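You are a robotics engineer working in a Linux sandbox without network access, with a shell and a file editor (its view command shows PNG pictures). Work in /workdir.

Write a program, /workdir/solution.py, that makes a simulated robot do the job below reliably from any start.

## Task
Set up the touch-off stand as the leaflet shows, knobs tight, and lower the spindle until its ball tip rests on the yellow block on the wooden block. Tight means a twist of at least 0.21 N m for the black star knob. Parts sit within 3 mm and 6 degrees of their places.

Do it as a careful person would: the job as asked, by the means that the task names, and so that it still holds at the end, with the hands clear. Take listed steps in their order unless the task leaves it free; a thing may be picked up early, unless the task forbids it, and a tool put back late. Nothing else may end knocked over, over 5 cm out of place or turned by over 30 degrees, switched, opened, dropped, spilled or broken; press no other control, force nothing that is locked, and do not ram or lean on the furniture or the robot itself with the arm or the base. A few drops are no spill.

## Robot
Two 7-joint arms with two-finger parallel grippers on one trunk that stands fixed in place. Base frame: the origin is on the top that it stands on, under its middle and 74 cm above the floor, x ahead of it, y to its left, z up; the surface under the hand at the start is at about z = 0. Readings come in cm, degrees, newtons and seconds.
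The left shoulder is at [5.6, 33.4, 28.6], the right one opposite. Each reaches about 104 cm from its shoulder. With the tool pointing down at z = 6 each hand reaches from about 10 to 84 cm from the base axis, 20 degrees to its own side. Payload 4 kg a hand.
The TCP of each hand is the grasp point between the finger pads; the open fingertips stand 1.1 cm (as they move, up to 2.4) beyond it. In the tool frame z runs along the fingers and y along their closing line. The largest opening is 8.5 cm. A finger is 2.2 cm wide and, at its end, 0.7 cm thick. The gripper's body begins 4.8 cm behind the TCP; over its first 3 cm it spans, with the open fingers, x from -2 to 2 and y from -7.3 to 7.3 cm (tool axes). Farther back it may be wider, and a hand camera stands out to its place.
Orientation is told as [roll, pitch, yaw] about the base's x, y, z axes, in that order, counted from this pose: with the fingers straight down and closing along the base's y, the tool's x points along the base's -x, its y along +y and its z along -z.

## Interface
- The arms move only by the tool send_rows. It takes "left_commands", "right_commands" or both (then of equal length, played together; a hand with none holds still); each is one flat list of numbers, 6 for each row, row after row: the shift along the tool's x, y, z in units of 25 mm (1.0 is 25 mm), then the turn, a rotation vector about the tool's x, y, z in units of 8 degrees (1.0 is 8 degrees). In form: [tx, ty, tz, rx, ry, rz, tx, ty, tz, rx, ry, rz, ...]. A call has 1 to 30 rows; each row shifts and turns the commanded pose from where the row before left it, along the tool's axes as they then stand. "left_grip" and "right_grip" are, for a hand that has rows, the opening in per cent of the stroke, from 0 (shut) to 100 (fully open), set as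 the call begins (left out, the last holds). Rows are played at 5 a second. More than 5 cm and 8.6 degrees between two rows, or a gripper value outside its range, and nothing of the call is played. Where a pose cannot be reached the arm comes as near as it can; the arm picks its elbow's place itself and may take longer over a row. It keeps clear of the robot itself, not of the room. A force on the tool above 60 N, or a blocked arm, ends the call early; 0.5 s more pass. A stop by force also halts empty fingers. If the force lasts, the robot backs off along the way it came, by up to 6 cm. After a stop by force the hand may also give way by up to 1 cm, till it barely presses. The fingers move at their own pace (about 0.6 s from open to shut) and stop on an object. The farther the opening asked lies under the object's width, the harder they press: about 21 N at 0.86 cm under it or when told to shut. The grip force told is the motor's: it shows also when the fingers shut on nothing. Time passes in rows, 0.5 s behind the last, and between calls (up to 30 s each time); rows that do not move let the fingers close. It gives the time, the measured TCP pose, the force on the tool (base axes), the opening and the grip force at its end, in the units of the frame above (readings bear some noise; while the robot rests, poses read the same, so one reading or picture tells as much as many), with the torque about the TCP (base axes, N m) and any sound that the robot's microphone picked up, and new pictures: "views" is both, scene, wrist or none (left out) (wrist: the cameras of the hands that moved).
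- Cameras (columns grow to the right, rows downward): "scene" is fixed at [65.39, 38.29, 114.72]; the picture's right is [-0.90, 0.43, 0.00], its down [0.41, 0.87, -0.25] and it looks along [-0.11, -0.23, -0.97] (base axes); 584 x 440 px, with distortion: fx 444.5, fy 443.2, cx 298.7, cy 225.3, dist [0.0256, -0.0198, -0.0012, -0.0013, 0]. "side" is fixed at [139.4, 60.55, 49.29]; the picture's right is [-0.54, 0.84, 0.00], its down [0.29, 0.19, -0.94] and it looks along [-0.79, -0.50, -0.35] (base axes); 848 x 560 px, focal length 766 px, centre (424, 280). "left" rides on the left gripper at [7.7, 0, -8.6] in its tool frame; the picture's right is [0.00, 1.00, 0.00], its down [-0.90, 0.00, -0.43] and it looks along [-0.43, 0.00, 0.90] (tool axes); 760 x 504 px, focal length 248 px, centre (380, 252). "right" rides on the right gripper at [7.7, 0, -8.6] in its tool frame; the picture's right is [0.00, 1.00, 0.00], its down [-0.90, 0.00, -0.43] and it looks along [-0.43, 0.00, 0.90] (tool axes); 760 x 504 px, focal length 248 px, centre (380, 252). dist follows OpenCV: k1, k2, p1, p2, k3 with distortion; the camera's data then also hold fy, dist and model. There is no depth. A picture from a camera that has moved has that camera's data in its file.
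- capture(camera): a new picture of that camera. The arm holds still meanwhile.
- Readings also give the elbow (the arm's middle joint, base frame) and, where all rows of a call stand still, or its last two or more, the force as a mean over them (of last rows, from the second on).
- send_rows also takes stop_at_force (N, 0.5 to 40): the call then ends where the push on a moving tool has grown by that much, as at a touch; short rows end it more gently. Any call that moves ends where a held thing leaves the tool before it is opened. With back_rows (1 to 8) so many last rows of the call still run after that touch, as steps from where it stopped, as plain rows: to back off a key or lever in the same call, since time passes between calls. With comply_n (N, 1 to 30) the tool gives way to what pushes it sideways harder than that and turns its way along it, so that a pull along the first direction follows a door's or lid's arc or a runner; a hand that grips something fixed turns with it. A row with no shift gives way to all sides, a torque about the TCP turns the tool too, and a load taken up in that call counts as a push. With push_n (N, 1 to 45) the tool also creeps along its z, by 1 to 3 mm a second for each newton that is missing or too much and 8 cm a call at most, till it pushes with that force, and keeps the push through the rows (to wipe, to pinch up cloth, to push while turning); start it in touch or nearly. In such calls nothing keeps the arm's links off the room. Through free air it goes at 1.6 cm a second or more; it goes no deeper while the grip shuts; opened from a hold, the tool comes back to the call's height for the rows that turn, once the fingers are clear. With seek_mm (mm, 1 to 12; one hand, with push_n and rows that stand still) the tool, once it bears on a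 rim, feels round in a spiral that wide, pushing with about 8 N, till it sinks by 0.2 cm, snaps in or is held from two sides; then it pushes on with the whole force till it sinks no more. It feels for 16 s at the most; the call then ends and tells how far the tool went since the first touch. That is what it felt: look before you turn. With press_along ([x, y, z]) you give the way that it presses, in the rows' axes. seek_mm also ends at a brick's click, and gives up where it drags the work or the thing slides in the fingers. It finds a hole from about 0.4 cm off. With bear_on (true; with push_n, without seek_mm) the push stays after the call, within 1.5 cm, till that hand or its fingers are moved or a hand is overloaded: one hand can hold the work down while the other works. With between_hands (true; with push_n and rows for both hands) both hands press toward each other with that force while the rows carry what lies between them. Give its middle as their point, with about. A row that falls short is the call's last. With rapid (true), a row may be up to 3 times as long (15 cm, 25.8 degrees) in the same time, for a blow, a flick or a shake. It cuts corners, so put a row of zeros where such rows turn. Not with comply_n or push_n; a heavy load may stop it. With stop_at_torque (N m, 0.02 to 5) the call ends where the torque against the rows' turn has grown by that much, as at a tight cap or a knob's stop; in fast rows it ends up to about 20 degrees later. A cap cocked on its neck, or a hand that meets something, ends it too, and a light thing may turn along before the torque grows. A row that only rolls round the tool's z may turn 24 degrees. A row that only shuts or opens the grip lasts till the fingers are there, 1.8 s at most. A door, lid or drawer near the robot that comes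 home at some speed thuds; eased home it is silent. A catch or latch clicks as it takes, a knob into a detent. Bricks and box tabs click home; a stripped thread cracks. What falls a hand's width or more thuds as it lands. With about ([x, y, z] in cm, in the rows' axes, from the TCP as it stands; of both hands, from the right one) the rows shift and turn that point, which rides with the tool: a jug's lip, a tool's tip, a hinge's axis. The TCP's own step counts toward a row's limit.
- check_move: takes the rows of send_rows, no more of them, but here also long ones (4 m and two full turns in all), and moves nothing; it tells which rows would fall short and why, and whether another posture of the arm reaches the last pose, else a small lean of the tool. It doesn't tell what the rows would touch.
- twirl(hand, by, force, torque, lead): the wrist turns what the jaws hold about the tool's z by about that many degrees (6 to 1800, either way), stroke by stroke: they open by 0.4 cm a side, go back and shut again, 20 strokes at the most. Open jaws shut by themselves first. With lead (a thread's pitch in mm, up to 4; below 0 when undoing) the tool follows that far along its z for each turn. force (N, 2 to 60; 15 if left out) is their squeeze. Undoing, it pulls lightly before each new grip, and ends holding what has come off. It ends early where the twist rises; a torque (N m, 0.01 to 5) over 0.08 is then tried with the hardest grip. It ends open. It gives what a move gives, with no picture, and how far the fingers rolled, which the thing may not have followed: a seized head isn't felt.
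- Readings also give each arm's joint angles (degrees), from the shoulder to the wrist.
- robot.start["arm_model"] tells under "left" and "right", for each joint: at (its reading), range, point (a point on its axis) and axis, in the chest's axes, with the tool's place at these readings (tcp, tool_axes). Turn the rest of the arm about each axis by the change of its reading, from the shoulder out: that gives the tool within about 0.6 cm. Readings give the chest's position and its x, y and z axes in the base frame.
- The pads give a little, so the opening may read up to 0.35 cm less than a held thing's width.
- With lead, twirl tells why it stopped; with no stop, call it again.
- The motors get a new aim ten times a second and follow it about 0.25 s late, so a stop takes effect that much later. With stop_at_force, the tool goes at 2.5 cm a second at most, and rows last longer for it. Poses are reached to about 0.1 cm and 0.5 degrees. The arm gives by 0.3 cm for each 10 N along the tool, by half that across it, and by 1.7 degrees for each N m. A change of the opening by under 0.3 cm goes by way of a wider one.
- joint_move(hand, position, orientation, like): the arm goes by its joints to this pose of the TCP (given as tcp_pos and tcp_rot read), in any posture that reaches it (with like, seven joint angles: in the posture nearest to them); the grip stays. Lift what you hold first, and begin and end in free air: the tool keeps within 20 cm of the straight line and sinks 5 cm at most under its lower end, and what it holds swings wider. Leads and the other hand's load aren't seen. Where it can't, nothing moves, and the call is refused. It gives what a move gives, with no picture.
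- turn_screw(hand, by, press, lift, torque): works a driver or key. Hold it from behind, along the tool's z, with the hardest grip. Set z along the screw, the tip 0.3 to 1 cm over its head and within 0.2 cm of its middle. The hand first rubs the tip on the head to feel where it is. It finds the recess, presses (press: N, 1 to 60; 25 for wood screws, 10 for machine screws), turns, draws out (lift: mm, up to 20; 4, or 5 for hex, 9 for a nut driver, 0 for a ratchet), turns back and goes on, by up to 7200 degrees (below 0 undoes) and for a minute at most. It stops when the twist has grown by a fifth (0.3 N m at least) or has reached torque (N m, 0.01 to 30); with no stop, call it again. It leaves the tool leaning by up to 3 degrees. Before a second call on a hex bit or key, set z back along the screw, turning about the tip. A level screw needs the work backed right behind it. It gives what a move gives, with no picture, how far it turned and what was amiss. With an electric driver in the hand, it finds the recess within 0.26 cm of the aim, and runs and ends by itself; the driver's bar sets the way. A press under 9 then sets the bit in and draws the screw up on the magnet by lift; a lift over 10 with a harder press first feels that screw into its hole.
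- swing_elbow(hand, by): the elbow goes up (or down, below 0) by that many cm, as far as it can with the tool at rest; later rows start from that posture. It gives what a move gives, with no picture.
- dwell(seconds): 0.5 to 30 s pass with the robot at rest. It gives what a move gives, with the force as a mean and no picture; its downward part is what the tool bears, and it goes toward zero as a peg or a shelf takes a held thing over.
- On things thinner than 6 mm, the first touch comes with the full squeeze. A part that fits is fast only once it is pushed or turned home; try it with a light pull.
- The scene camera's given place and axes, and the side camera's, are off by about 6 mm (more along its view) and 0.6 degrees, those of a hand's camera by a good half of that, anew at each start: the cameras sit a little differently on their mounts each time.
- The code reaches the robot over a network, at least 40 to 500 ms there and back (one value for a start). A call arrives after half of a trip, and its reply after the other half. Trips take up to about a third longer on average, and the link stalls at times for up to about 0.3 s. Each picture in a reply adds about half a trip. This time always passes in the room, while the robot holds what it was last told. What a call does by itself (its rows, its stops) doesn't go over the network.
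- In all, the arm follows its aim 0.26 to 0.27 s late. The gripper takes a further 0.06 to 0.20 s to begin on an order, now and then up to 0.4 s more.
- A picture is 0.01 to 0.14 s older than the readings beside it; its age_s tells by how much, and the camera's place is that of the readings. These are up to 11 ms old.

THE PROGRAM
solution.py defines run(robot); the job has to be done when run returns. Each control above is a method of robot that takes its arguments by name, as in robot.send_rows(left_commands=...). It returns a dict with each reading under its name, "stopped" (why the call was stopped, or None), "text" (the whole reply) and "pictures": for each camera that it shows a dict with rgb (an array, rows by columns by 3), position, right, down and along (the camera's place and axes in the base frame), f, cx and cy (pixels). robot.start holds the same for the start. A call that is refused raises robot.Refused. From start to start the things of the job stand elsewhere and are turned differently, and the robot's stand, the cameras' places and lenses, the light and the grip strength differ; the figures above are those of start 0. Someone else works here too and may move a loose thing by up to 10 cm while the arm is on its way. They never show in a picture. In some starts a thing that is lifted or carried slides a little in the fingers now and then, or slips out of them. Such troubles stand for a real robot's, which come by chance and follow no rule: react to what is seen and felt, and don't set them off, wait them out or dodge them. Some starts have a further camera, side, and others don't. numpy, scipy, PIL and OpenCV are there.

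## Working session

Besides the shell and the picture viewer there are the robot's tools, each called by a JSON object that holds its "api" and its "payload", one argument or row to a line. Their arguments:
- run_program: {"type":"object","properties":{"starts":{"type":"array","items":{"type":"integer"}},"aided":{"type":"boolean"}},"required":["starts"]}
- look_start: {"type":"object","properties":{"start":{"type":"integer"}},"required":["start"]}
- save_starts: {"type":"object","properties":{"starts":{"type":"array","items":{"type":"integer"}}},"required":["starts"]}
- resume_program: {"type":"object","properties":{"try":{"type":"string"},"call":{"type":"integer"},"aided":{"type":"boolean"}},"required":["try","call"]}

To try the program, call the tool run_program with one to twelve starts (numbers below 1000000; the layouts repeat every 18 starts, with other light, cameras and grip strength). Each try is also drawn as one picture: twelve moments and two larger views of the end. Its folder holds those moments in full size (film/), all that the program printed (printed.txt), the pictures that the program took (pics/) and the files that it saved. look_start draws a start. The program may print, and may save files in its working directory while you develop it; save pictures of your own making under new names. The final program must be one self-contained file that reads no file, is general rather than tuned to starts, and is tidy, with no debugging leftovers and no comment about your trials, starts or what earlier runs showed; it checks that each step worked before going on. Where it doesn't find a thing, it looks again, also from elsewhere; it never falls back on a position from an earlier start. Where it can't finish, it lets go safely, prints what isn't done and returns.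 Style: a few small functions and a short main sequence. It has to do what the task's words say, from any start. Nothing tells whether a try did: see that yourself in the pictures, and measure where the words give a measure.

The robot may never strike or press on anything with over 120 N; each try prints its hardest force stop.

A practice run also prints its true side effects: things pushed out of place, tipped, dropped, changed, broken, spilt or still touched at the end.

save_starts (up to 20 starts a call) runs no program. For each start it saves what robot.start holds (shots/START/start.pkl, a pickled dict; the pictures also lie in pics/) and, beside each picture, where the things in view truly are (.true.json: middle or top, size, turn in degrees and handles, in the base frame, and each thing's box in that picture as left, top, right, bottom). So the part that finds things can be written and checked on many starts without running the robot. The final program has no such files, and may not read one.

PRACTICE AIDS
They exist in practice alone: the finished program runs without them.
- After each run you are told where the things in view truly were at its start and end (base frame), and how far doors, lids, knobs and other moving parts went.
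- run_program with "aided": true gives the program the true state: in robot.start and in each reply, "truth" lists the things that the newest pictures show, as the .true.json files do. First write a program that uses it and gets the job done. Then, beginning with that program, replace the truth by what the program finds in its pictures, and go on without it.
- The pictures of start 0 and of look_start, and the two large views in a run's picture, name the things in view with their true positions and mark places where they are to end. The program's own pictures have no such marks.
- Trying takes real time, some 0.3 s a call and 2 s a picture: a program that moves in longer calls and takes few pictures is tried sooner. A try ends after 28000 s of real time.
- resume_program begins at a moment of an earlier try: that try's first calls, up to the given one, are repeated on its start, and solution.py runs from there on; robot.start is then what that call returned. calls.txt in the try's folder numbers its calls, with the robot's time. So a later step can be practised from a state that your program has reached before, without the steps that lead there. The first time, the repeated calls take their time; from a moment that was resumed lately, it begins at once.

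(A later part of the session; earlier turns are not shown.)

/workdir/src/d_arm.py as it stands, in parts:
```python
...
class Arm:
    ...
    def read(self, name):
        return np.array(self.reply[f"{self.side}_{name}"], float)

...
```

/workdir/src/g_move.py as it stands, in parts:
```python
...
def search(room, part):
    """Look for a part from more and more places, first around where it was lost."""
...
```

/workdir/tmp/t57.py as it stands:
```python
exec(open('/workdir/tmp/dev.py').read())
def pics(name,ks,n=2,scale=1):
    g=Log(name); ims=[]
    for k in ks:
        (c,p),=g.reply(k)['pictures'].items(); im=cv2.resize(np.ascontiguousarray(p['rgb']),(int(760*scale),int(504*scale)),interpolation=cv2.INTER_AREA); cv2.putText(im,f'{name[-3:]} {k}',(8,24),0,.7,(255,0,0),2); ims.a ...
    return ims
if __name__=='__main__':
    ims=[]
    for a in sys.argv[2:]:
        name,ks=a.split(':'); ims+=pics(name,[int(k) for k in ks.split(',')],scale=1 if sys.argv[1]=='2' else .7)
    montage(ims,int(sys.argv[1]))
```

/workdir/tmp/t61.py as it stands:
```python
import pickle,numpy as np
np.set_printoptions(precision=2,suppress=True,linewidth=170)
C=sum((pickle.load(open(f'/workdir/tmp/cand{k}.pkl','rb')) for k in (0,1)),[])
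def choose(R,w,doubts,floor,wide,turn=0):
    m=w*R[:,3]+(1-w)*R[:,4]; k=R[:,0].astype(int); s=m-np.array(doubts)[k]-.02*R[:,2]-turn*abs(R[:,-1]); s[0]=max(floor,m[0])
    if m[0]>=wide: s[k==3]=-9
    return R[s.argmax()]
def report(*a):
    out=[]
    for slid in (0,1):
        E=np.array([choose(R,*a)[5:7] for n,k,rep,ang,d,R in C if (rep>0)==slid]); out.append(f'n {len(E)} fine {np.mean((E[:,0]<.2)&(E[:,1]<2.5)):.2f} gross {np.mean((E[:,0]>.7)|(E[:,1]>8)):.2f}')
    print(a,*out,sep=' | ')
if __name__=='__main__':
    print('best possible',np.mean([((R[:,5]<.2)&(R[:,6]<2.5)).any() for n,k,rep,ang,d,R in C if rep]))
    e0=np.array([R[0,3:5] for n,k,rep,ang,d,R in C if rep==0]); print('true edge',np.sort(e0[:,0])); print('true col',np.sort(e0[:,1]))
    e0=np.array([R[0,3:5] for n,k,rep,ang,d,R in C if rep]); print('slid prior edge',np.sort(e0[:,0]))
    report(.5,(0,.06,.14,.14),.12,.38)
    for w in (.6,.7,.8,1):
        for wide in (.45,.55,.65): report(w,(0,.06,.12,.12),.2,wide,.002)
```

```bash
cd /workdir; for s in 112 113 114 115 116 117 118 119 120 121 122 123; do echo "=== $s"; awk '/installed bushing/{f=1} f' runs/017_start$s/printed.txt | cut -c1-200; done | head -230
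```

```text
=== 112
  [185 t758/711] == installed bushing True cpu 40
the left arm finds no way
the left arm finds no way
the left arm finds no way
the left arm finds no way
  [190 t779/737] recognise spindle merit 0.75 shown 1.00 moved [-0.08  0.01  0.  ] tilt 90
  [190 t779/737] study spindle [ 73.32 -31.59   1.82] 
  [197 t794/748] picked spindle right tilt 21 width 3.6 off [ 0.05  0.    0.04  0.   -0.14 -0.  ]
  [200 t804/761] gauge 0.23 0.24 0.19 0.11 0.16 slid [-0. -0.  0.] ry 0.0 
      stop 204 send_rows stopped in row 30 (right hand): the force on the tool changed by as mu [58.84, -10.66, 17.08] [0.3, 0.0, -3.2] [-0.02, 0.01, 0.03] []
  [204 t817/773] lowered True off [ 0.05 -0.02 -0.03 -0.08 -0.14  0.07] tool tilt 75
  [207 t823/779] seated? spindle True 0.65 [ 0.07  0.11 -0.05  1.21 -0.68  0.  ] 
  [207 t823/779] == installed spindle True cpu 51
The stand is set up and the spindle rests on the block.
  [209 t834/786] end 13:22:20
=== 113
  [203 t814/778] == installed bushing True cpu 59
  [207 t821/787] recognise spindle merit 0.69 shown 1.00 moved [-0.09 -0.06  0.  ] tilt 90
  [207 t821/787] study spindle [ 52.35 -21.99   1.82] 
  [214 t836/799] picked spindle right tilt 38 width 3.56 off [-0.05 -0.   -0.06  0.   -0.2  -0.  ]
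  [217 t843/808] gauge 0.62 0.62 0.57 0.63 0.41 slid [ 0. -0.  0.] ry -0.0 
      stop 221 send_rows stopped in row 21 (right hand): the force on the tool changed by as mu [49.65, -8.63, 19.54] [-2.9, -1.1, -2.5] [0.01, 0.12, -0.04] []
  [221 t853/818] lowered True off [ 0.07  0.06  2.27 -0.37 -0.2  -0.18] tool tilt 53
  [222 t853/819] gauge 0.56 0.60 0.42 0.61 0.38 slid [0. 0. 0.] ry -0.0 
the spindle did not come home
  [225 t858/828] gauge 0.62 0.62 0.41 0.64 0.43 slid [ 0. -0.  0.] ry 0.0 
      stop 229 send_rows stopped in row 30 (right hand): the force on the tool changed by as mu [49.56, -8.54, 17.13] [1.0, -2.0, -2.0] [-0.06, -0.01, -0.02] []
  [229 t870/842] lowered True off [ 0.07  0.06 -0.14 -0.18 -0.1  -0.14] tool tilt 52
  [232 t876/847] seated? spindle True 0.53 [-0.33  0.04 -0.02  0.42  1.44 -0.  ] 
  [232 t876/847] == installed spindle True cpu 63
The stand is set up and the spindle rests on the block.
  [233 t880/849] end 13:22:38
=== 114
  [149 t691/613] == installed bushing True cpu 24
the left arm finds no way
the left arm finds no way
the left arm finds no way
the left arm finds no way
  [153 t717/650] recognise spindle merit 0.80 shown 1.00 moved [ 0.35 -0.05  0.  ] tilt 90
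  [153 t717/650] study spindle [76.74 -1.43  1.82] 
  [160 t735/667] picked spindle right tilt 33 width 3.55 off [-0.12  0.    0.04  0.    0.05  0.  ]
  [163 t741/677] gauge 0.29 0.13 0.23 0.12 0.11 slid [0.03 0.   0.02] ry 0.7 
      stop 167 send_rows stopped in row 20 (right hand): the force on the tool changed by as mu [60.39, -10.91, 20.1] [-0.2, -0.4, -5.4] [-0.17, 0.03, 0.0] []
  [167 t753/690] lowered True off [-0.03 -0.06  2.49 -0.2   0.06  0.01] tool tilt 61
  [168 t753/692] gauge 0.47 0.50 0.47 0.49 0.53 slid [ 0.  0. -0.] ry -0.0 
the spindle did not come home
  [171 t758/702] gauge 0.26 0.14 0.26 0.11 0.26 slid [0. 0. 0.] ry -0.0 
      stop 175 send_rows stopped in row 20 (right hand): the force on the tool changed by as mu [60.3, -10.79, 20.21] [0.2, -0.2, -2.2] [-0.02, -0.03, -0.03] []
  [175 t770/715] lowered True off [-0.05 -0.04  2.6  -0.39  0.16 -0.04] tool tilt 61
  [176 t770/717] gauge 0.45 0.49 0.47 0.49 0.46 slid [0. 0. 0.] ry -0.0 
the spindle did not come home
  [179 t776/726] gauge 0.33 0.15 0.22 0.10 0.24 slid [ 0.  0. -0.] ry -0.0 
      stop 183 send_rows stopped in row 29 (right hand): the force on the tool changed by as mu [60.37, -10.93, 17.71] [1.0, -0.6, -2.7] [-0.08, -0.02, -0.02] []
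  [183 t789/742] lowered True off [ 0.15 -0.05  0.11 -0.34 -0.24  0.34] tool tilt 61
  [186 t796/748] seated? spindle False 0.23 [ 0.04 -0.01  0.03 -0.11  0.77  0.  ] 
  [189 t801/754] seated? spindle True 0.64 [ 0.18  0.18 -0.1   1.17 -0.87  0.  ] 
  [189 t801/754] == installed spindle True cpu 45
The stand is set up and the spindle rests on the block.
  [190 t805/757] end 13:21:03
=== 115
  [198 t768/738] == installed bushing True cpu 33
  [201 t774/746] recognise spindle merit 0.72 shown 1.00 moved [ 0.04 -0.12  0.  ] tilt 90
  [201 t774/746] study spindle [48.74 29.1   1.82] 
  [208 t789/759] picked spindle left tilt 45 width 3.56 off [-0.    0.   -0.03  0.   -0.2   0.  ]
  [211 t796/770] gauge 0.45 0.25 0.38 0.21 0.31 slid [ 0.06  0.   -0.06] ry 0.8 
      stop 215 send_rows stopped in row 30 (left hand): the force on the tool changed by as muc [49.68, 8.91, 17.37] [0.3, 0.8, -3.2] [-0.05, -0.01, 0.0] []
  [215 t808/784] lowered True off [-0.11  0.05  0.04  0.14  0.14 -0.02] tool tilt 44
  [218 t814/792] seated? spindle True 0.67 [ 0.03  0.05 -0.01  0.61 -0.42  0.56] 
  [218 t814/792] == installed spindle True cpu 37
The stand is set up and the spindle rests on the block.
  [219 t817/794] end 13:21:39
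=== 116
  [229 t871/819] == installed bushing True cpu 68
  [233 t880/830] recognise spindle merit 0.76 shown 1.00 moved [-0.02  0.04  0.  ] tilt 90
  [233 t880/830] study spindle [ 28.02 -14.98   1.82] 
  [240 t895/840] picked spindle right tilt 45 width 3.53 off [-0.15  0.   -0.08 -0.    0.1   0.  ]
  [243 t902/848] gauge 0.40 0.71 0.54 0.72 0.45 slid [ 0.02  0.   -0.02] ry 0.7 
      stop 247 send_rows stopped in row 30 (right hand): the force on the tool changed by as mu [59.62, -8.76, 17.37] [-0.4, 0.0, -3.2] [0.02, 0.04, 0.01] []
  [247 t913/857] lowered True off [0.05 0.1  0.04 0.36 0.17 0.03] tool tilt 44
  [250 t919/863] seated? spindle True 0.52 [ 0.01 -0.01 -0.   -0.1  -0.15  0.42] 
  [250 t919/863] == installed spindle True cpu 72
The stand is set up and the spindle rests on the block.
  [251 t922/865] end 13:23:38
=== 117
  [165 t695/654] == installed bushing True cpu 35
  [169 t711/670] recognise spindle merit 0.82 shown 1.00 moved [-0.14 -0.01  0.  ] tilt 90
  [169 t711/670] study spindle [38.1   1.58  1.82] 
  [176 t726/680] picked spindle right tilt 15 width 3.59 off [ 0.05  0.   -0.06  0.   -0.    0.  ]
  [179 t732/689] gauge 0.52 0.50 0.50 0.52 0.52 slid [-0.  0.  0.] ry -0.0 
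      stop 183 send_rows stopped in row 29 (right hand): the force on the tool changed by as mu [26.55, 4.43, 16.93] [0.2, 0.0, -4.5] [-0.04, -0.05, -0.03] []
  [183 t743/700] lowered True off [-0.01 -0.04  0.08 -0.    0.    0.15] tool tilt 75
  [186 t748/706] seated? spindle True 0.49 [ 0.04  0.02 -0.01 -0.14 -0.13  0.  ] 
  [186 t748/706] == installed spindle True cpu 39
The stand is set up and the spindle rests on the block.
  [187 t752/709] end 13:21:06
=== 118
  [186 t766/706] == installed bushing True cpu 28
  [189 t775/715] recognise spindle merit 0.82 shown 1.00 moved [-0.   -0.02  0.  ] tilt 90
  [189 t775/715] study spindle [38.19 22.58  1.82] 
  [196 t791/727] picked spindle right tilt 15 width 3.55 off [ 0.06  0.   -0.15  0.    0.1   0.  ]
  [199 t798/738] gauge 0.40 0.41 0.39 0.42 0.42 slid [0. 0. 0.] ry 0.0 
      stop 203 send_rows stopped in row 29 (right hand): the force on the tool changed by as mu [50.58, 8.41, 16.95] [-0.2, 0.8, -3.0] [-0.03, -0.06, -0.01] []
  [203 t810/751] lowered True off [-0.01  0.05  0.08  0.08 -0.    0.11] tool tilt 75
  [206 t817/758] seated? spindle True 0.47 [ 0.1   0.05  0.04 -0.64 -0.87 -0.  ] 
  [206 t817/758] == installed spindle True cpu 31
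The stand is set up and the spindle rests on the block.
  [207 t822/762] end 13:21:25
=== 119
  [207 t916/861] == installed bushing True cpu 33
  [210 t930/872] recognise spindle merit 0.80 shown 1.00 moved [-0.08  0.04  0.  ] tilt 90
  [210 t930/872] study spindle [ 14.47 -14.72   1.82] 
  [217 t948/884] picked spindle right tilt 27 width 3.54 off [ 0.07  0.   -0.    0.   -0.24  0.  ]
  [220 t956/896] gauge 0.56 0.64 0.64 0.60 0.62 slid [-0.01  0.   -0.  ] ry 0.1 
      stop 224 send_rows stopped in row 29 (right hand): the force on the tool changed by as mu [26.7, -16.23, 17.28] [0.4, 0.3, -3.2] [-0.04, -0.04, -0.01] []
  [224 t969/912] lowered True off [-0.    0.02  0.06 -0.11  0.1   0.07] tool tilt 68
  [227 t976/920] seated? spindle True 0.54 [ 0.28 -0.01 -0.08 -0.08 -0.71 -0.  ] 
  [227 t976/920] == installed spindle True cpu 36
The stand is set up and the spindle rests on the block.
  [228 t980/924] end 13:24:15
=== 120
  [257 t908/885] == installed bushing True cpu 45
  [263 t930/904] recognise spindle merit 0.83 shown 1.00 moved [ 0.02 -0.03  0.  ] tilt 90
  [263 t930/904] study spindle [13.28 15.57  1.82] 
  [270 t945/917] picked spindle right tilt 0 width 3.64 off [ 0.04  0.   -0.06  0.    0.1  -0.  ]
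  [274 t956/934] gauge 0.30 0.07 0.36 0.29 0.37 slid [1.19 0.   2.95] ry 45.4 
      stop 278 send_rows stopped in row 27 (right hand): the force on the tool changed by as mu [49.38, 9.04, 19.39] [0.5, -0.1, -3.5] [0.03, -0.02, 0.0] []
  [278 t971/954] lowered True off [-0.01 -0.19  0.53 -0.42 -0.28  0.01] tool tilt 45
  [279 t971/957] gauge 0.49 0.24 0.50 0.19 0.42 slid [-1.2  -0.   -3.75] ry -54.7 
the spindle did not come home
      REFUSED 281 joint_move it found no way there; nothing moved
      REFUSED 282 joint_move it found no way there; nothing moved
      REFUSED 283 joint_move it found no way there; nothing moved
the right arm finds no way
      REFUSED 284 joint_move it found no way there; nothing moved
      REFUSED 285 joint_move it found no way there; nothing moved
      REFUSED 286 joint_move it found no way there; nothing moved
the right arm finds no way
      REFUSED 287 joint_move it found no way there; nothing moved
      REFUSED 288 joint_move it found no way there; nothing moved
      REFUSED 289 joint_move it found no way there; nothing moved
the right arm finds no way
      REFUSED 290 joint_move it found no way there; nothing moved
      REFUSED 291 joint_move it found no way there; nothing moved
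      REFUSED 292 joint_move it found no way there; nothing moved
the right arm finds no way
      REFUSED 293 joint_move it found no way there; nothing moved
      REFUSED 294 joint_move it found no way there; nothing moved
      REFUSED 295 joint_move it found no way there; nothing moved
the right arm finds no way
      REFUSED 296 joint_move it found no way there; nothing moved
      REFUSED 297 joint_move it found no way there; nothing moved
      REFUSED 298 joint_move it found no way there; nothing moved
the right arm finds no way
      REFUSED 299 joint_move it found no way there; nothing moved
      REFUSED 301 joint_move it found no way there; nothing moved
      REFUSED 302 joint_move it found no way there; nothing moved
the right arm finds no way
      REFUSED 303 joint_move it found no way there; nothing moved
      REFUSED 304 joint_move it found no way there; nothing moved
      REFUSED 305 joint_move it found no way there; nothing moved
the right arm finds no way
      REFUSED 306 joint_move it found no way there; nothing moved
      REFUSED 307 joint_move it found no way there; nothing moved
      REFUSED 308 joint_move it found no way there; nothing moved
the right arm finds no way
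      REFUSED 309 joint_move it found no way there; nothing moved
      REFUSED 311 joint_move it found no way there; nothing moved
      REFUSED 312 joint_move it found no way there; nothing moved
the right arm finds no way
      REFUSED 313 joint_move it found no way there; nothing moved
  [316 t1002/1013] gauge 0.64 0.65 0.57 0.66 0.54 slid [0. 0. 0.] ry 0.0 
      stop 320 send_rows stopped in row 7 (right hand): the force on the tool changed by as muc [9.31, 10.92, 2.85] [-0.9, -0.4, -3.1] [-0.09, 0.14, 0.02] []
  [320 t1011/1023] lowered True off [-0.01 -0.02  0.07  0.12  0.19 -0.1 ] tool tilt 9
  [322 t1016/1027] laid down
  [327 t1030/1042] recognise spindle merit 0.74 shown 1.00 moved [ 0.11 -0.36  0.01] tilt 90
  [327 t1030/1042] study spindle [13.03 12.64  1.82] 
  [334 t1046/1055] picked spindle left tilt 17 width 3.54 off [-0.01 -0.   -0.06 -0.   -0.11  0.  ]
  [337 t1052/1064] gauge -0.04 -0.05 -0.01 0.02 0.02 slid [-0.  0. -0.] ry 0.0 
      stop 341 send_rows stopped in row 28 (left hand): the force on the tool changed by as muc [50.49, 11.28, 16.87] [-1.5, 1.8, -3.6] [0.15, 0.07, -0.05] []
  [341 t1065/1081] lowered True off [-0.03 -0.04  0.02 -0.08  0.09  0.13] tool tilt 83
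  [344 t1071/1088] seated? spindle False 0.29 [-0.06  0.05  0.04  1.3   0.14 -0.  ] 
  [348 t1078/1094] seated? spindle True 0.55 [-0.05  0.08  0.02  0.86 -0.14 -0.  ] 
  [348 t1078/1094] == installed spindle True cpu 62
The stand is set up and the spindle rests on the block.
  [349 t1082/1097] end 13:26:40
=== 121
  [152 t687/602] == installed bushing True cpu 27
  [156 t699/617] recognise spindle merit 0.82 shown 1.00 moved [ 0.03 -0.01  0.  ] tilt 90
  [156 t699/617] study spindle [ 8.35 15.64  1.82] 
  [163 t713/631] picked spindle right tilt 22 width 3.58 off [-0.07 -0.   -0.04 -0.   -0.    0.  ]
  [166 t724/644] gauge 0.51 0.52 0.50 0.53 0.48 slid [-0. -0. -0.] ry -0.0 
      stop 170 send_rows stopped in row 29 (right hand): the force on the tool changed by as mu [26.24, 9.34, 17.14] [-0.5, -0.9, -3.4] [0.01, -0.03, 0.06] []
  [170 t735/657] lowered True off [ 0.01  0.02  0.02 -0.12 -0.5  -0.06] tool tilt 67
  [173 t741/663] seated? spindle True 0.53 [-0.1  -0.01 -0.01 -0.26  1.01 -0.  ] 
  [173 t741/663] == installed spindle True cpu 30
The stand is set up and the spindle rests on the block.
  [174 t746/666] end 13:19:52
=== 122
  [181 t801/713] == installed bushing True cpu 31
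  [186 t814/725] recognise spindle merit 0.84 shown 0.94 moved [-0.08 -0.    0.  ] tilt 90
  [186 t814/725] study spindle [ 37.29 -22.38   1.82] 
  [193 t831/738] picked spindle left tilt 30 width 3.58 off [ 0.05  0.   -0.11  0.   -0.2   0.  ]
  [196 t838/750] gauge 0.54 0.53 0.46 0.52 0.39 slid [0. 0. 0.] ry 0.0 
      stop 200 send_rows stopped in row 20 (left hand): the force on the tool changed by as muc [26.36, -4.46, 19.63] [-0.1, 0.6, -4.5] [0.02, -0.02, -0.01] []
  [200 t848/761] lowered True off [ 0.05 -0.08  2.46  0.    0.1  -0.09] tool tilt 60
  [201 t848/763] gauge 0.60 0.59 0.43 0.61 0.52 slid [ 0.  0. -0.] ry 0.0 
the spindle did not come home
  [204 t854/771] gauge 0.55 0.55 0.53 0.50 0.42 slid [0. 0. 0.] ry 0.0 
      stop 208 send_rows stopped in row 20 (left hand): the force on the tool changed by as muc [26.36, -4.48, 19.61] [-0.1, 1.4, -2.7] [0.06, -0.04, 0.0] []
  [208 t864/781] lowered True off [-0.08 -0.03  2.44  0.1   0.1   0.38] tool tilt 60
  [209 t864/783] gauge 0.57 0.57 0.42 0.60 0.54 slid [-0.  0. -0.] ry 0.0 
the spindle did not come home
  [212 t871/792] gauge 0.54 0.54 0.54 0.51 0.43 slid [0. 0. 0.] ry -0.0 
      stop 216 send_rows stopped in row 29 (left hand): the force on the tool changed by as muc [26.51, -4.5, 17.2] [-0.2, -1.1, -2.8] [0.0, -0.02, -0.01] []
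  [216 t883/804] lowered True off [ 0.1   0.03  0.03 -0.   -0.   -0.09] tool tilt 60
  [219 t889/812] seated? spindle True 0.57 [-0.09  0.26 -0.06  1.01 -0.51 -0.  ] 
  [219 t889/812] == installed spindle True cpu 35
The stand is set up and the spindle rests on the block.
  [220 t893/814] end 13:22:22
=== 123
  [162 t687/624] == installed bushing True cpu 29
  [165 t697/636] recognise spindle merit 0.83 shown 1.00 moved [ 0.06 -0.04  0.  ] tilt 90
  [165 t697/636] study spindle [ 19.94 -29.84   1.82] 
  [172 t711/647] picked spindle left tilt 38 width 3.59 off [-0.04  0.   -0.06  0.    0.2   0.  ]
  [175 t718/656] gauge 0.65 0.66 0.69 0.67 0.66 slid [0. 0. 0.] ry 0.0 
      stop 179 send_rows stopped in row 20 (left hand): the force on the tool changed by as muc [25.04, 4.36, 19.88] [0.0, -1.5, -4.1] [-0.02, 0.07, -0.01] []
  [179 t727/665] lowered True off [0.11 0.11 2.53 0.06 0.1  0.18] tool tilt 52
  [180 t727/669] gauge 0.15 0.10 0.15 0.09 0.13 slid [ 0.  0. -0.] ry -0.0 
the spindle did not come home
```

```bash
cd /workdir; export OMP_NUM_THREADS=1 OPENBLAS_NUM_THREADS=1; cat tmp/t60.py; python3 tmp/t61.py; grep -h "gauge" runs/012_*/printed.txt runs/017_*/printed.txt | awk '{print}' | python3 -c "
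import sys,re
n=0;big=[]
for l in sys.stdin:
    n+=1
    m=re.search(r'slid \[(.*?)\] ry (\S+)',l); v=[float(x) for x in m[1].split()]; r=float(m[2])
    if max(map(abs,v))>.15 or abs(r)>3: print(l.rstrip())
print(n)"
```

```text
# collect gauge candidates (edge share, colour score, error) for true and perturbed priors
exec(open('/workdir/tmp/t59.py').read().split("if __name__")[0])
rng=np.random.default_rng(int(sys.argv[1])); part=int(sys.argv[1])
def truth_of(c):
    later=[d for d in D if d['name']==c['name'] and np.array_equal(d['prior'],c['prior']) and d['true'] is not None]
    if c['name']=='017_start120' and c['k']==274: return c['prior']
    if (c['name'],c['k']) in (('012_start103',171),('012_start107',195)): return c['prior'] if '103' in c['name'] else None
    if not later: return c['prior'] if c['k']<150 else None
    t=later[0]['true']
    return c['prior'] if norm(step_of(inv(t)@c['prior'])[3:])<1.5 else t
out=[]
for c in D[part::2]:
    T=truth_of(c)
    if T is None: continue
    room,arm,sp,v=setup(c); pads=arm.pose@shift(z=fingertip(3.6)-1); pat=Pattern(SPINDLE,v,v.clear); true=arm.pose@inv(T)
    axes = arm.pose @ turn("y", np.degrees(np.arctan2(arm.pose[2, 0], arm.pose[2, 2])))
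    for rep in range(3):
        ang=0 if rep==0 else rng.uniform(3,30)*rng.choice(BOTH); d=0 if rep==0 else rng.uniform(0,1); dirn=axes@turn('y',rng.normal()*50)
        prior=pads@turn('y',ang)@inv(pads)@shift(*d*dirn[:3,2])@true
        def rec(tag,m,P):
            col=pat.scores(P[None,None],900)[0,0]; e=inv(true)@P
            return (*tag,2*m-col,col,norm(apply(e,np.array([[0,0,4.2]]))[0,:2]),tilt(e[2,2]),*step_of(inv(axes)@shift(*(pads-axes)[:3,3]*-1)@P@inv(prior)@shift(*(pads-axes)[:3,3])@axes)[[0,2,4]])
        m,_=refine(pat,prior,np.r_[ASKEW[:5]/50,.3]); rows=[rec((0,0,0),m,prior)]
        for kind,(angle,aside,down) in enumerate([(0,0,.3),(0,.3,.3)]+[(a,.5,.5) for a in range(-75,76,15)]):
            guess,slack=pads@turn('y',angle)@inv(pads)@prior,np.array([aside,.05,down,.3,4,.3])
            for s,st in enumerate((guess,pat.settle(guess,2*slack,axes)[1])):
                rows.append(rec((min(kind+1,3),angle,s),*refine(pat,st,slack,axes)))
        out.append((c['name'],c['k'],rep,ang,d,np.array(rows)))
pickle.dump(out,open(f'/workdir/tmp/cand{part}.pkl','wb'))
best possible 0.8367346938775511
true edge [0.08 0.17 0.31 0.34 0.36 0.37 0.39 0.39 0.4  0.4  0.4  0.41 0.41 0.41 0.42 0.42 0.43 0.43 0.43 0.43 0.44 0.44 0.44 0.46 0.49 0.5  0.51 0.52 0.53 0.53 0.54 0.54 0.55
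 0.55 0.55 0.57 0.58 0.6  0.6  0.61 0.61 0.64 0.67 0.69 0.69 0.7  0.7  0.72 0.77]
true col [-0.1  -0.05  0.02  0.04  0.04  0.05  0.16  0.17  0.19  0.25  0.25  0.26  0.27  0.29  0.29  0.3   0.3   0.31  0.31  0.32  0.33  0.36  0.36  0.4   0.41  0.44  0.44  0.45
  0.45  0.47  0.47  0.48  0.49  0.5   0.51  0.51  0.52  0.52  0.58  0.59  0.59  0.6   0.6   0.6   0.61  0.64  0.74  0.76  0.82]
slid prior edge [0.05 0.06 0.11 0.11 0.12 0.14 0.14 0.14 0.15 0.15 0.16 0.16 0.16 0.16 0.16 0.16 0.17 0.17 0.17 0.17 0.17 0.17 0.18 0.19 0.19 0.19 0.19 0.19 0.2  0.2  0.21 0.21 0.22
 0.22 0.22 0.22 0.22 0.23 0.23 0.23 0.23 0.23 0.24 0.24 0.24 0.24 0.24 0.25 0.25 0.25 0.25 0.25 0.26 0.26 0.26 0.26 0.26 0.27 0.27 0.28 0.28 0.28 0.28 0.28 0.28 0.28
 0.29 0.29 0.29 0.29 0.29 0.29 0.29 0.3  0.3  0.3  0.3  0.31 0.31 0.31 0.31 0.32 0.32 0.32 0.32 0.32 0.32 0.33 0.33 0.34 0.34 0.34 0.35 0.36 0.36 0.4  0.43 0.59]
(0.5, (0, 0.06, 0.14, 0.14), 0.12, 0.38) | n 49 fine 0.92 gross 0.04 | n 98 fine 0.57 gross 0.17
(0.6, (0, 0.06, 0.12, 0.12), 0.2, 0.45, 0.002) | n 49 fine 0.88 gross 0.08 | n 98 fine 0.59 gross 0.13
(0.6, (0, 0.06, 0.12, 0.12), 0.2, 0.55, 0.002) | n 49 fine 0.88 gross 0.08 | n 98 fine 0.59 gross 0.13
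(0.6, (0, 0.06, 0.12, 0.12), 0.2, 0.65, 0.002) | n 49 fine 0.88 gross 0.08 | n 98 fine 0.59 gross 0.13
(0.7, (0, 0.06, 0.12, 0.12), 0.2, 0.45, 0.002) | n 49 fine 0.84 gross 0.10 | n 98 fine 0.63 gross 0.12
(0.7, (0, 0.06, 0.12, 0.12), 0.2, 0.55, 0.002) | n 49 fine 0.84 gross 0.10 | n 98 fine 0.63 gross 0.12
(0.7, (0, 0.06, 0.12, 0.12), 0.2, 0.65, 0.002) | n 49 fine 0.84 gross 0.10 | n 98 fine 0.63 gross 0.12
(0.8, (0, 0.06, 0.12, 0.12), 0.2, 0.45, 0.002) | n 49 fine 0.86 gross 0.08 | n 98 fine 0.62 gross 0.12
(0.8, (0, 0.06, 0.12, 0.12), 0.2, 0.55, 0.002) | n 49 fine 0.86 gross 0.08 | n 98 fine 0.62 gross 0.12
(0.8, (0, 0.06, 0.12, 0.12), 0.2, 0.65, 0.002) | n 49 fine 0.86 gross 0.08 | n 98 fine 0.62 gross 0.12
(1, (0, 0.06, 0.12, 0.12), 0.2, 0.45, 0.002) | n 49 fine 0.82 gross 0.08 | n 98 fine 0.60 gross 0.13
(1, (0, 0.06, 0.12, 0.12), 0.2, 0.55, 0.002) | n 49 fine 0.80 gross 0.10 | n 98 fine 0.60 gross 0.13
(1, (0, 0.06, 0.12, 0.12), 0.2, 0.65, 0.002) | n 49 fine 0.80 gross 0.10 | n 98 fine 0.60 gross 0.13
  [54 t146/179] gauge 0.42 0.57 0.78 0.61 0.83 slid [-0.14 -0.    0.51] ry -0.2
  [73 t189/226] gauge 0.55 0.82 0.86 0.83 0.86 slid [-0.04  0.    0.31] ry -0.5
  [78 t197/238] gauge 0.55 0.60 0.83 0.62 0.83 slid [-0.05  0.    0.37] ry -0.6
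  [115 t452/505] gauge 0.54 0.62 0.69 0.60 0.68 slid [ 0.  0. -0.] ry 3.4
  [178 t742/711] gauge 0.41 0.28 0.32 0.21 0.32 slid [-0.21  0.    1.83] ry 16.5
  [34 t87/121] gauge 0.65 0.83 0.85 0.70 0.84 slid [-0.06  0.    0.44] ry -0.3
  [198 t802/720] gauge 0.23 0.08 0.20 0.03 0.21 slid [0.33 0.   0.19] ry 7.0
  [33 t91/132] gauge 0.54 0.69 0.70 0.70 0.71 slid [-0.02 -0.   -0.18] ry 1.9
  [60 t132/171] gauge 0.56 0.81 0.81 0.81 0.80 slid [-0.01 -0.    0.26] ry -0.7
  [195 t777/737] gauge 0.26 0.23 0.29 0.11 0.25 slid [-0.39  0.    1.91] ry -27.1
  [200 t789/746] gauge 0.42 0.57 0.58 0.57 0.55 slid [0.09 0.   0.05] ry 4.5
  [105 t214/283] gauge 0.41 0.50 0.67 0.56 0.53 slid [-0.01  0.    0.38] ry -1.5
  [288 t776/800] gauge 0.51 0.74 0.67 0.72 0.67 slid [-0.    0.    0.19] ry -0.7
  [33 t86/131] gauge 0.69 0.43 0.50 0.44 0.48 slid [0.15 0.   1.16] ry 12.9
  [49 t109/145] gauge 0.40 0.38 0.71 0.39 0.84 slid [-0.36  0.    1.97] ry -3.1
  [133 t472/453] gauge 0.47 0.66 0.64 0.76 0.69 slid [-0.07 -0.   -0.18] ry 1.0
  [33 t83/119] gauge 0.61 0.80 0.79 0.81 0.81 slid [0.   0.   0.18] ry -3.0
  [72 t161/204] gauge 0.47 0.11 0.35 0.12 0.39 slid [3.91 0.   0.18] ry 40.2
  [113 t259/286] gauge 0.49 0.85 0.84 0.85 0.85 slid [-0.   -0.    0.52] ry -0.1
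  [133 t300/318] gauge 0.41 0.69 0.57 0.65 0.58 slid [-0.   0.   0.2] ry -0.8
  [274 t956/934] gauge 0.30 0.07 0.36 0.29 0.37 slid [1.19 0.   2.95] ry 45.4
  [279 t971/957] gauge 0.49 0.24 0.50 0.19 0.42 slid [-1.2  -0.   -3.75] ry -54.7
  [132 t476/448] gauge 0.49 0.55 0.66 0.55 0.55 slid [-0.04  0.   -0.06] ry 3.3
  [151 t516/483] gauge 0.49 0.49 0.61 0.52 0.56 slid [0.   0.   0.04] ry 3.8
248
```

```bash
cd /workdir; for f in runs/012_*/printed.txt runs/017_*/printed.txt; do python3 - $f <<'P'
import sys,re
L=open(sys.argv[1]).read().split('\n')
for i,l in enumerate(L):
    m=re.search(r'slid \[(.*?)\] ry (\S+)',l)
    if m:
        v=[float(x) for x in m[1].split()]; r=float(m[2])
        if max(map(abs,v))>.8 or abs(r)>6:
            print('==',sys.argv[1]); print('\n'.join(x[:170] for x in L[max(0,i-2):i+7]))
P
done
```

```text
== runs/012_start102/printed.txt
  [168 t715/691] study spindle [13.31 15.57  1.82] 
  [175 t729/698] picked spindle right tilt 0 width 3.63 off [ 0.02  0.    0.01  0.   -0.    0.  ]
  [178 t742/711] gauge 0.41 0.28 0.32 0.21 0.32 slid [-0.21  0.    1.83] ry 16.5 
  [182 t754/719] lowered False off [-0.13 -0.02 -0.52  0.    0.1  -0.21] tool tilt 74
the spindle did not come home
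  [185 t760/725] gauge 0.56 0.57 0.47 0.57 0.45 slid [ 0.  0. -0.] ry 0.0 
      stop 189 send_rows stopped in row 22 (right hand): the force on the tool changed by as mu [48.56, 8.63, 20.9] [2.1, 1.3, -3.2] [0.03, -0.08, -0.01] []
  [189 t769/731] lowered True off [-0.1   0.02  2.03 -0.11  0.5  -0.22] tool tilt 74
  [190 t769/732] gauge 0.59 0.60 0.47 0.59 0.53 slid [-0.  0.  0.] ry 0.0 
== runs/012_start104/printed.txt
  [188 t779/704] study spindle [ 37.26 -22.45   1.82] 
  [195 t795/712] picked spindle left tilt 30 width 3.55 off [-0.03 -0.   -0.04  0.    0.    0.  ]
  [198 t802/720] gauge 0.23 0.08 0.20 0.03 0.21 slid [0.33 0.   0.19] ry 7.0 
      stop 202 send_rows stopped in row 23 (left hand): the force on the tool changed by as muc [26.89, -4.22, 19.01] [0.7, 0.4, -5.2] [0.05, -0.12, -0.02] []
  [202 t814/727] lowered True off [ 0.24 -0.06  1.56 -0.12 -0.53  0.08] tool tilt 67
  [203 t814/730] gauge 0.26 0.17 0.12 0.15 0.24 slid [ 0.05 -0.    0.02] ry -2.9 
the spindle did not come home
  [206 t821/739] gauge 0.25 0.11 0.20 0.05 0.23 slid [-0.  0. -0.] ry -0.0 
      stop 210 send_rows stopped in row 21 (left hand): the force on the tool changed by as muc [26.6, -4.42, 19.92] [0.8, -0.5, -3.1] [0.03, -0.1, 0.01] []
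== runs/012_start107/printed.txt
  [185 t755/722] study spindle [-0.11 12.93  1.82] 
  [192 t769/729] picked spindle right tilt 15 width 3.69 off [0.04 0.   0.06 0.   0.19 0.  ]
  [195 t777/737] gauge 0.26 0.23 0.29 0.11 0.25 slid [-0.39  0.    1.91] ry -27.1 
      stop 199 send_rows stopped in row 21 (right hand): the force on the tool changed by as mu [40.81, 8.74, 21.06] [0.5, -0.2, -4.7] [-0.01, -0.03, -0.01] []
  [199 t789/744] lowered True off [ 0.18 -0.04  2.4   0.05 -0.28 -0.04] tool tilt 63
  [200 t789/746] gauge 0.42 0.57 0.58 0.57 0.55 slid [0.09 0.   0.05] ry 4.5 
the spindle did not come home
  [203 t794/750] gauge 0.49 0.50 0.45 0.51 0.44 slid [-0.  0. -0.] ry -0.0 
      stop 207 send_rows stopped in row 29 (right hand): the force on the tool changed by as mu [41.06, 8.52, 18.71] [0.4, 0.4, -3.8] [0.03, -0.03, -0.04] []
== runs/012_start109/printed.txt
  [24 t69/112] study spindle [48.79  7.25  3.22] 
  [31 t84/125] picked spindle left tilt 8 width 3.66 off [ 0.03  0.   -0.07  0.    0.1   0.  ]
  [33 t86/131] gauge 0.69 0.43 0.50 0.44 0.48 slid [0.15 0.   1.16] ry 12.9 
      stop 37 send_rows stopped in row 6 (left hand): the force on the tool changed by as much [51.97, 31.91, 3.46] [-0.4, 0.0, -3.9] [0.17, 0.0, -0.02] []
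  [37 t96/142] lowered True off [ 0.04  0.05 -0.03  0.43 -0.18  0.19] tool tilt 21
  [39 t101/147] laid down
  [42 t105/153] recognise wooden block merit 0.84 shown 0.94 moved [0.01 0.04 0.  ] tilt 0
  [42 t105/153] study wooden block [68.   20.12  2.05] 
  [49 t119/166] picked wooden block left tilt 7 width 5.38 off [-0.02 -0.    0.01  0.   -0.1   0.  ]
== runs/017_start112/printed.txt
  [39 t86/122] study wooden block [ 30.87 -11.45   2.05] 
  [46 t102/136] picked wooden block right tilt 8 width 5.38 off [-0.07  0.   -0.08  0.    0.3   0.  ]
  [49 t109/145] gauge 0.40 0.38 0.71 0.39 0.84 slid [-0.36  0.    1.97] ry -3.1 
      stop 53 send_rows stopped in row 10 (right hand): the force on the tool changed by as mu [59.62, -9.44, 7.56] [-0.5, -0.3, 0.7] [-0.11, 0.01, -0.05] []
  [53 t120/154] lowered True off [-0.04 -0.    0.03 -0.29  0.08  0.  ] tool tilt 11
  [56 t128/161] seated? wooden block True 0.75 [-0.13  0.07 -0.11  0.35  0.21  0.32] 
  [56 t128/161] == installed wooden block True cpu 19
  [60 t135/168] recognise yellow block merit 0.94 shown 1.00 moved [0.01 0.05 0.  ] tilt 0
  [60 t135/168] study yellow block [24.73  5.53  1.2 ] 
== runs/017_start117/printed.txt
      stop 71 send_rows stopped in row 6 (left hand): the force on the tool changed by as much [25.41, 4.24, 8.35] [0.4, 0.4, 0.8] [0.04, 0.01, 0.01] []
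  [71 t161/201] lowered True off [-0.13  0.12  0.26  0.09  0.1  -0.01] tool tilt 23
  [72 t161/204] gauge 0.47 0.11 0.35 0.12 0.39 slid [3.91 0.   0.18] ry 40.2 
  [75 t169/212] seated? yellow block True 0.85 [ 0.05 -0.06  0.05 -0.1   1.39  0.23] 
  [75 t169/212] == installed yellow block True cpu 27
  [80 t179/219] recognise bridge merit 0.94 shown 1.00 moved [-0.05  0.01  0.  ] tilt 0
  [80 t179/219] study bridge [27.33 28.04  0.8 ] 
  [87 t193/228] picked bridge right tilt 0 width 5.39 off [-0.01 -0.    0.    0.   -0.1   0.  ]
  [90 t198/236] gauge 0.83 0.89 0.86 0.89 0.88 slid [-0. -0.  0.] ry 0.0 
== runs/017_start120/printed.txt
  [263 t930/904] study spindle [13.28 15.57  1.82] 
  [270 t945/917] picked spindle right tilt 0 width 3.64 off [ 0.04  0.   -0.06  0.    0.1  -0.  ]
  [274 t956/934] gauge 0.30 0.07 0.36 0.29 0.37 slid [1.19 0.   2.95] ry 45.4 
      stop 278 send_rows stopped in row 27 (right hand): the force on the tool changed by as mu [49.38, 9.04, 19.39] [0.5, -0.1, -3.5] [0.03, -0.02, 0.0] []
  [278 t971/954] lowered True off [-0.01 -0.19  0.53 -0.42 -0.28  0.01] tool tilt 45
  [279 t971/957] gauge 0.49 0.24 0.50 0.19 0.42 slid [-1.2  -0.   -3.75] ry -54.7 
the spindle did not come home
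      REFUSED 281 joint_move it found no way there; nothing moved
      REFUSED 282 joint_move it found no way there; nothing moved
== runs/017_start120/printed.txt
      stop 278 send_rows stopped in row 27 (right hand): the force on the tool changed by as mu [49.38, 9.04, 19.39] [0.5, -0.1, -3.5] [0.03, -0.02, 0.0] []
  [278 t971/954] lowered True off [-0.01 -0.19  0.53 -0.42 -0.28  0.01] tool tilt 45
  [279 t971/957] gauge 0.49 0.24 0.50 0.19 0.42 slid [-1.2  -0.   -3.75] ry -54.7 
the spindle did not come home
      REFUSED 281 joint_move it found no way there; nothing moved
      REFUSED 282 joint_move it found no way there; nothing moved
      REFUSED 283 joint_move it found no way there; nothing moved
the right arm finds no way
      REFUSED 284 joint_move it found no way there; nothing moved
```

```bash
cd /workdir; export OMP_NUM_THREADS=1 OPENBLAS_NUM_THREADS=1; cat tmp/t59.py; python3 tmp/t57.py 2 017_start120:274,337 012_start102:178 012_start104:198 012_start107:195 017_start112:200
```

```text
exec(open('/workdir/tmp/dev.py').read())
D=pickle.load(open('/workdir/tmp/sp.pkl','rb'))
def setup(c):
    g=Log(c['name']); room=g.room(); arm=room.arms[c['side']=='right']; arm.mount=c['mount']
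    for a in room.arms: a.reply=g.readings(c['k'])
    (cam,p),=g.reply(c['k'])['pictures'].items(); v=room.view(cam,p,depth=20); sp=room.parts[-1]
    arm.part,arm.grip=sp,Grip(c['prior'],3.6,5.4); sp.pose=arm.pose@inv(c['prior']); room.view=lambda *a,**k:v
    return room,arm,sp,v
if __name__=='__main__':
    c=[c for c in D if c['name']=='017_start120' and c['k']==274][0]
    room,arm,sp,v=setup(c); pads=arm.pose@shift(z=fingertip(3.6)-1); pat=Pattern(SPINDLE,v,v.clear); ims=[]
    axes = arm.pose @ turn("y", np.degrees(np.arctan2(arm.pose[2, 0], arm.pose[2, 2])))
    for ang in range(-60,76,15):
        guess=pads@turn('y',ang)@inv(pads)@sp.pose; slack=np.array([.5,.05,.5,.3,4,.3])
        for st in (guess,pat.settle(guess,2*slack,axes)[1]):
            m,P=refine(pat,st,slack,axes); d=step_of(inv(pads)@P@inv(sp.pose)@pads); col=pat.scores(P[None,None],900)[0,0]
            print(ang,'%.2f edge %.2f col %.2f'%(m,2*m-col,col),d)
            if st is guess and ang in(-15,0,15,30,45,60): ims.append(overlay(v,[(SPINDLE,P)],(300,230,460,440),3))
    montage(ims,3)
```

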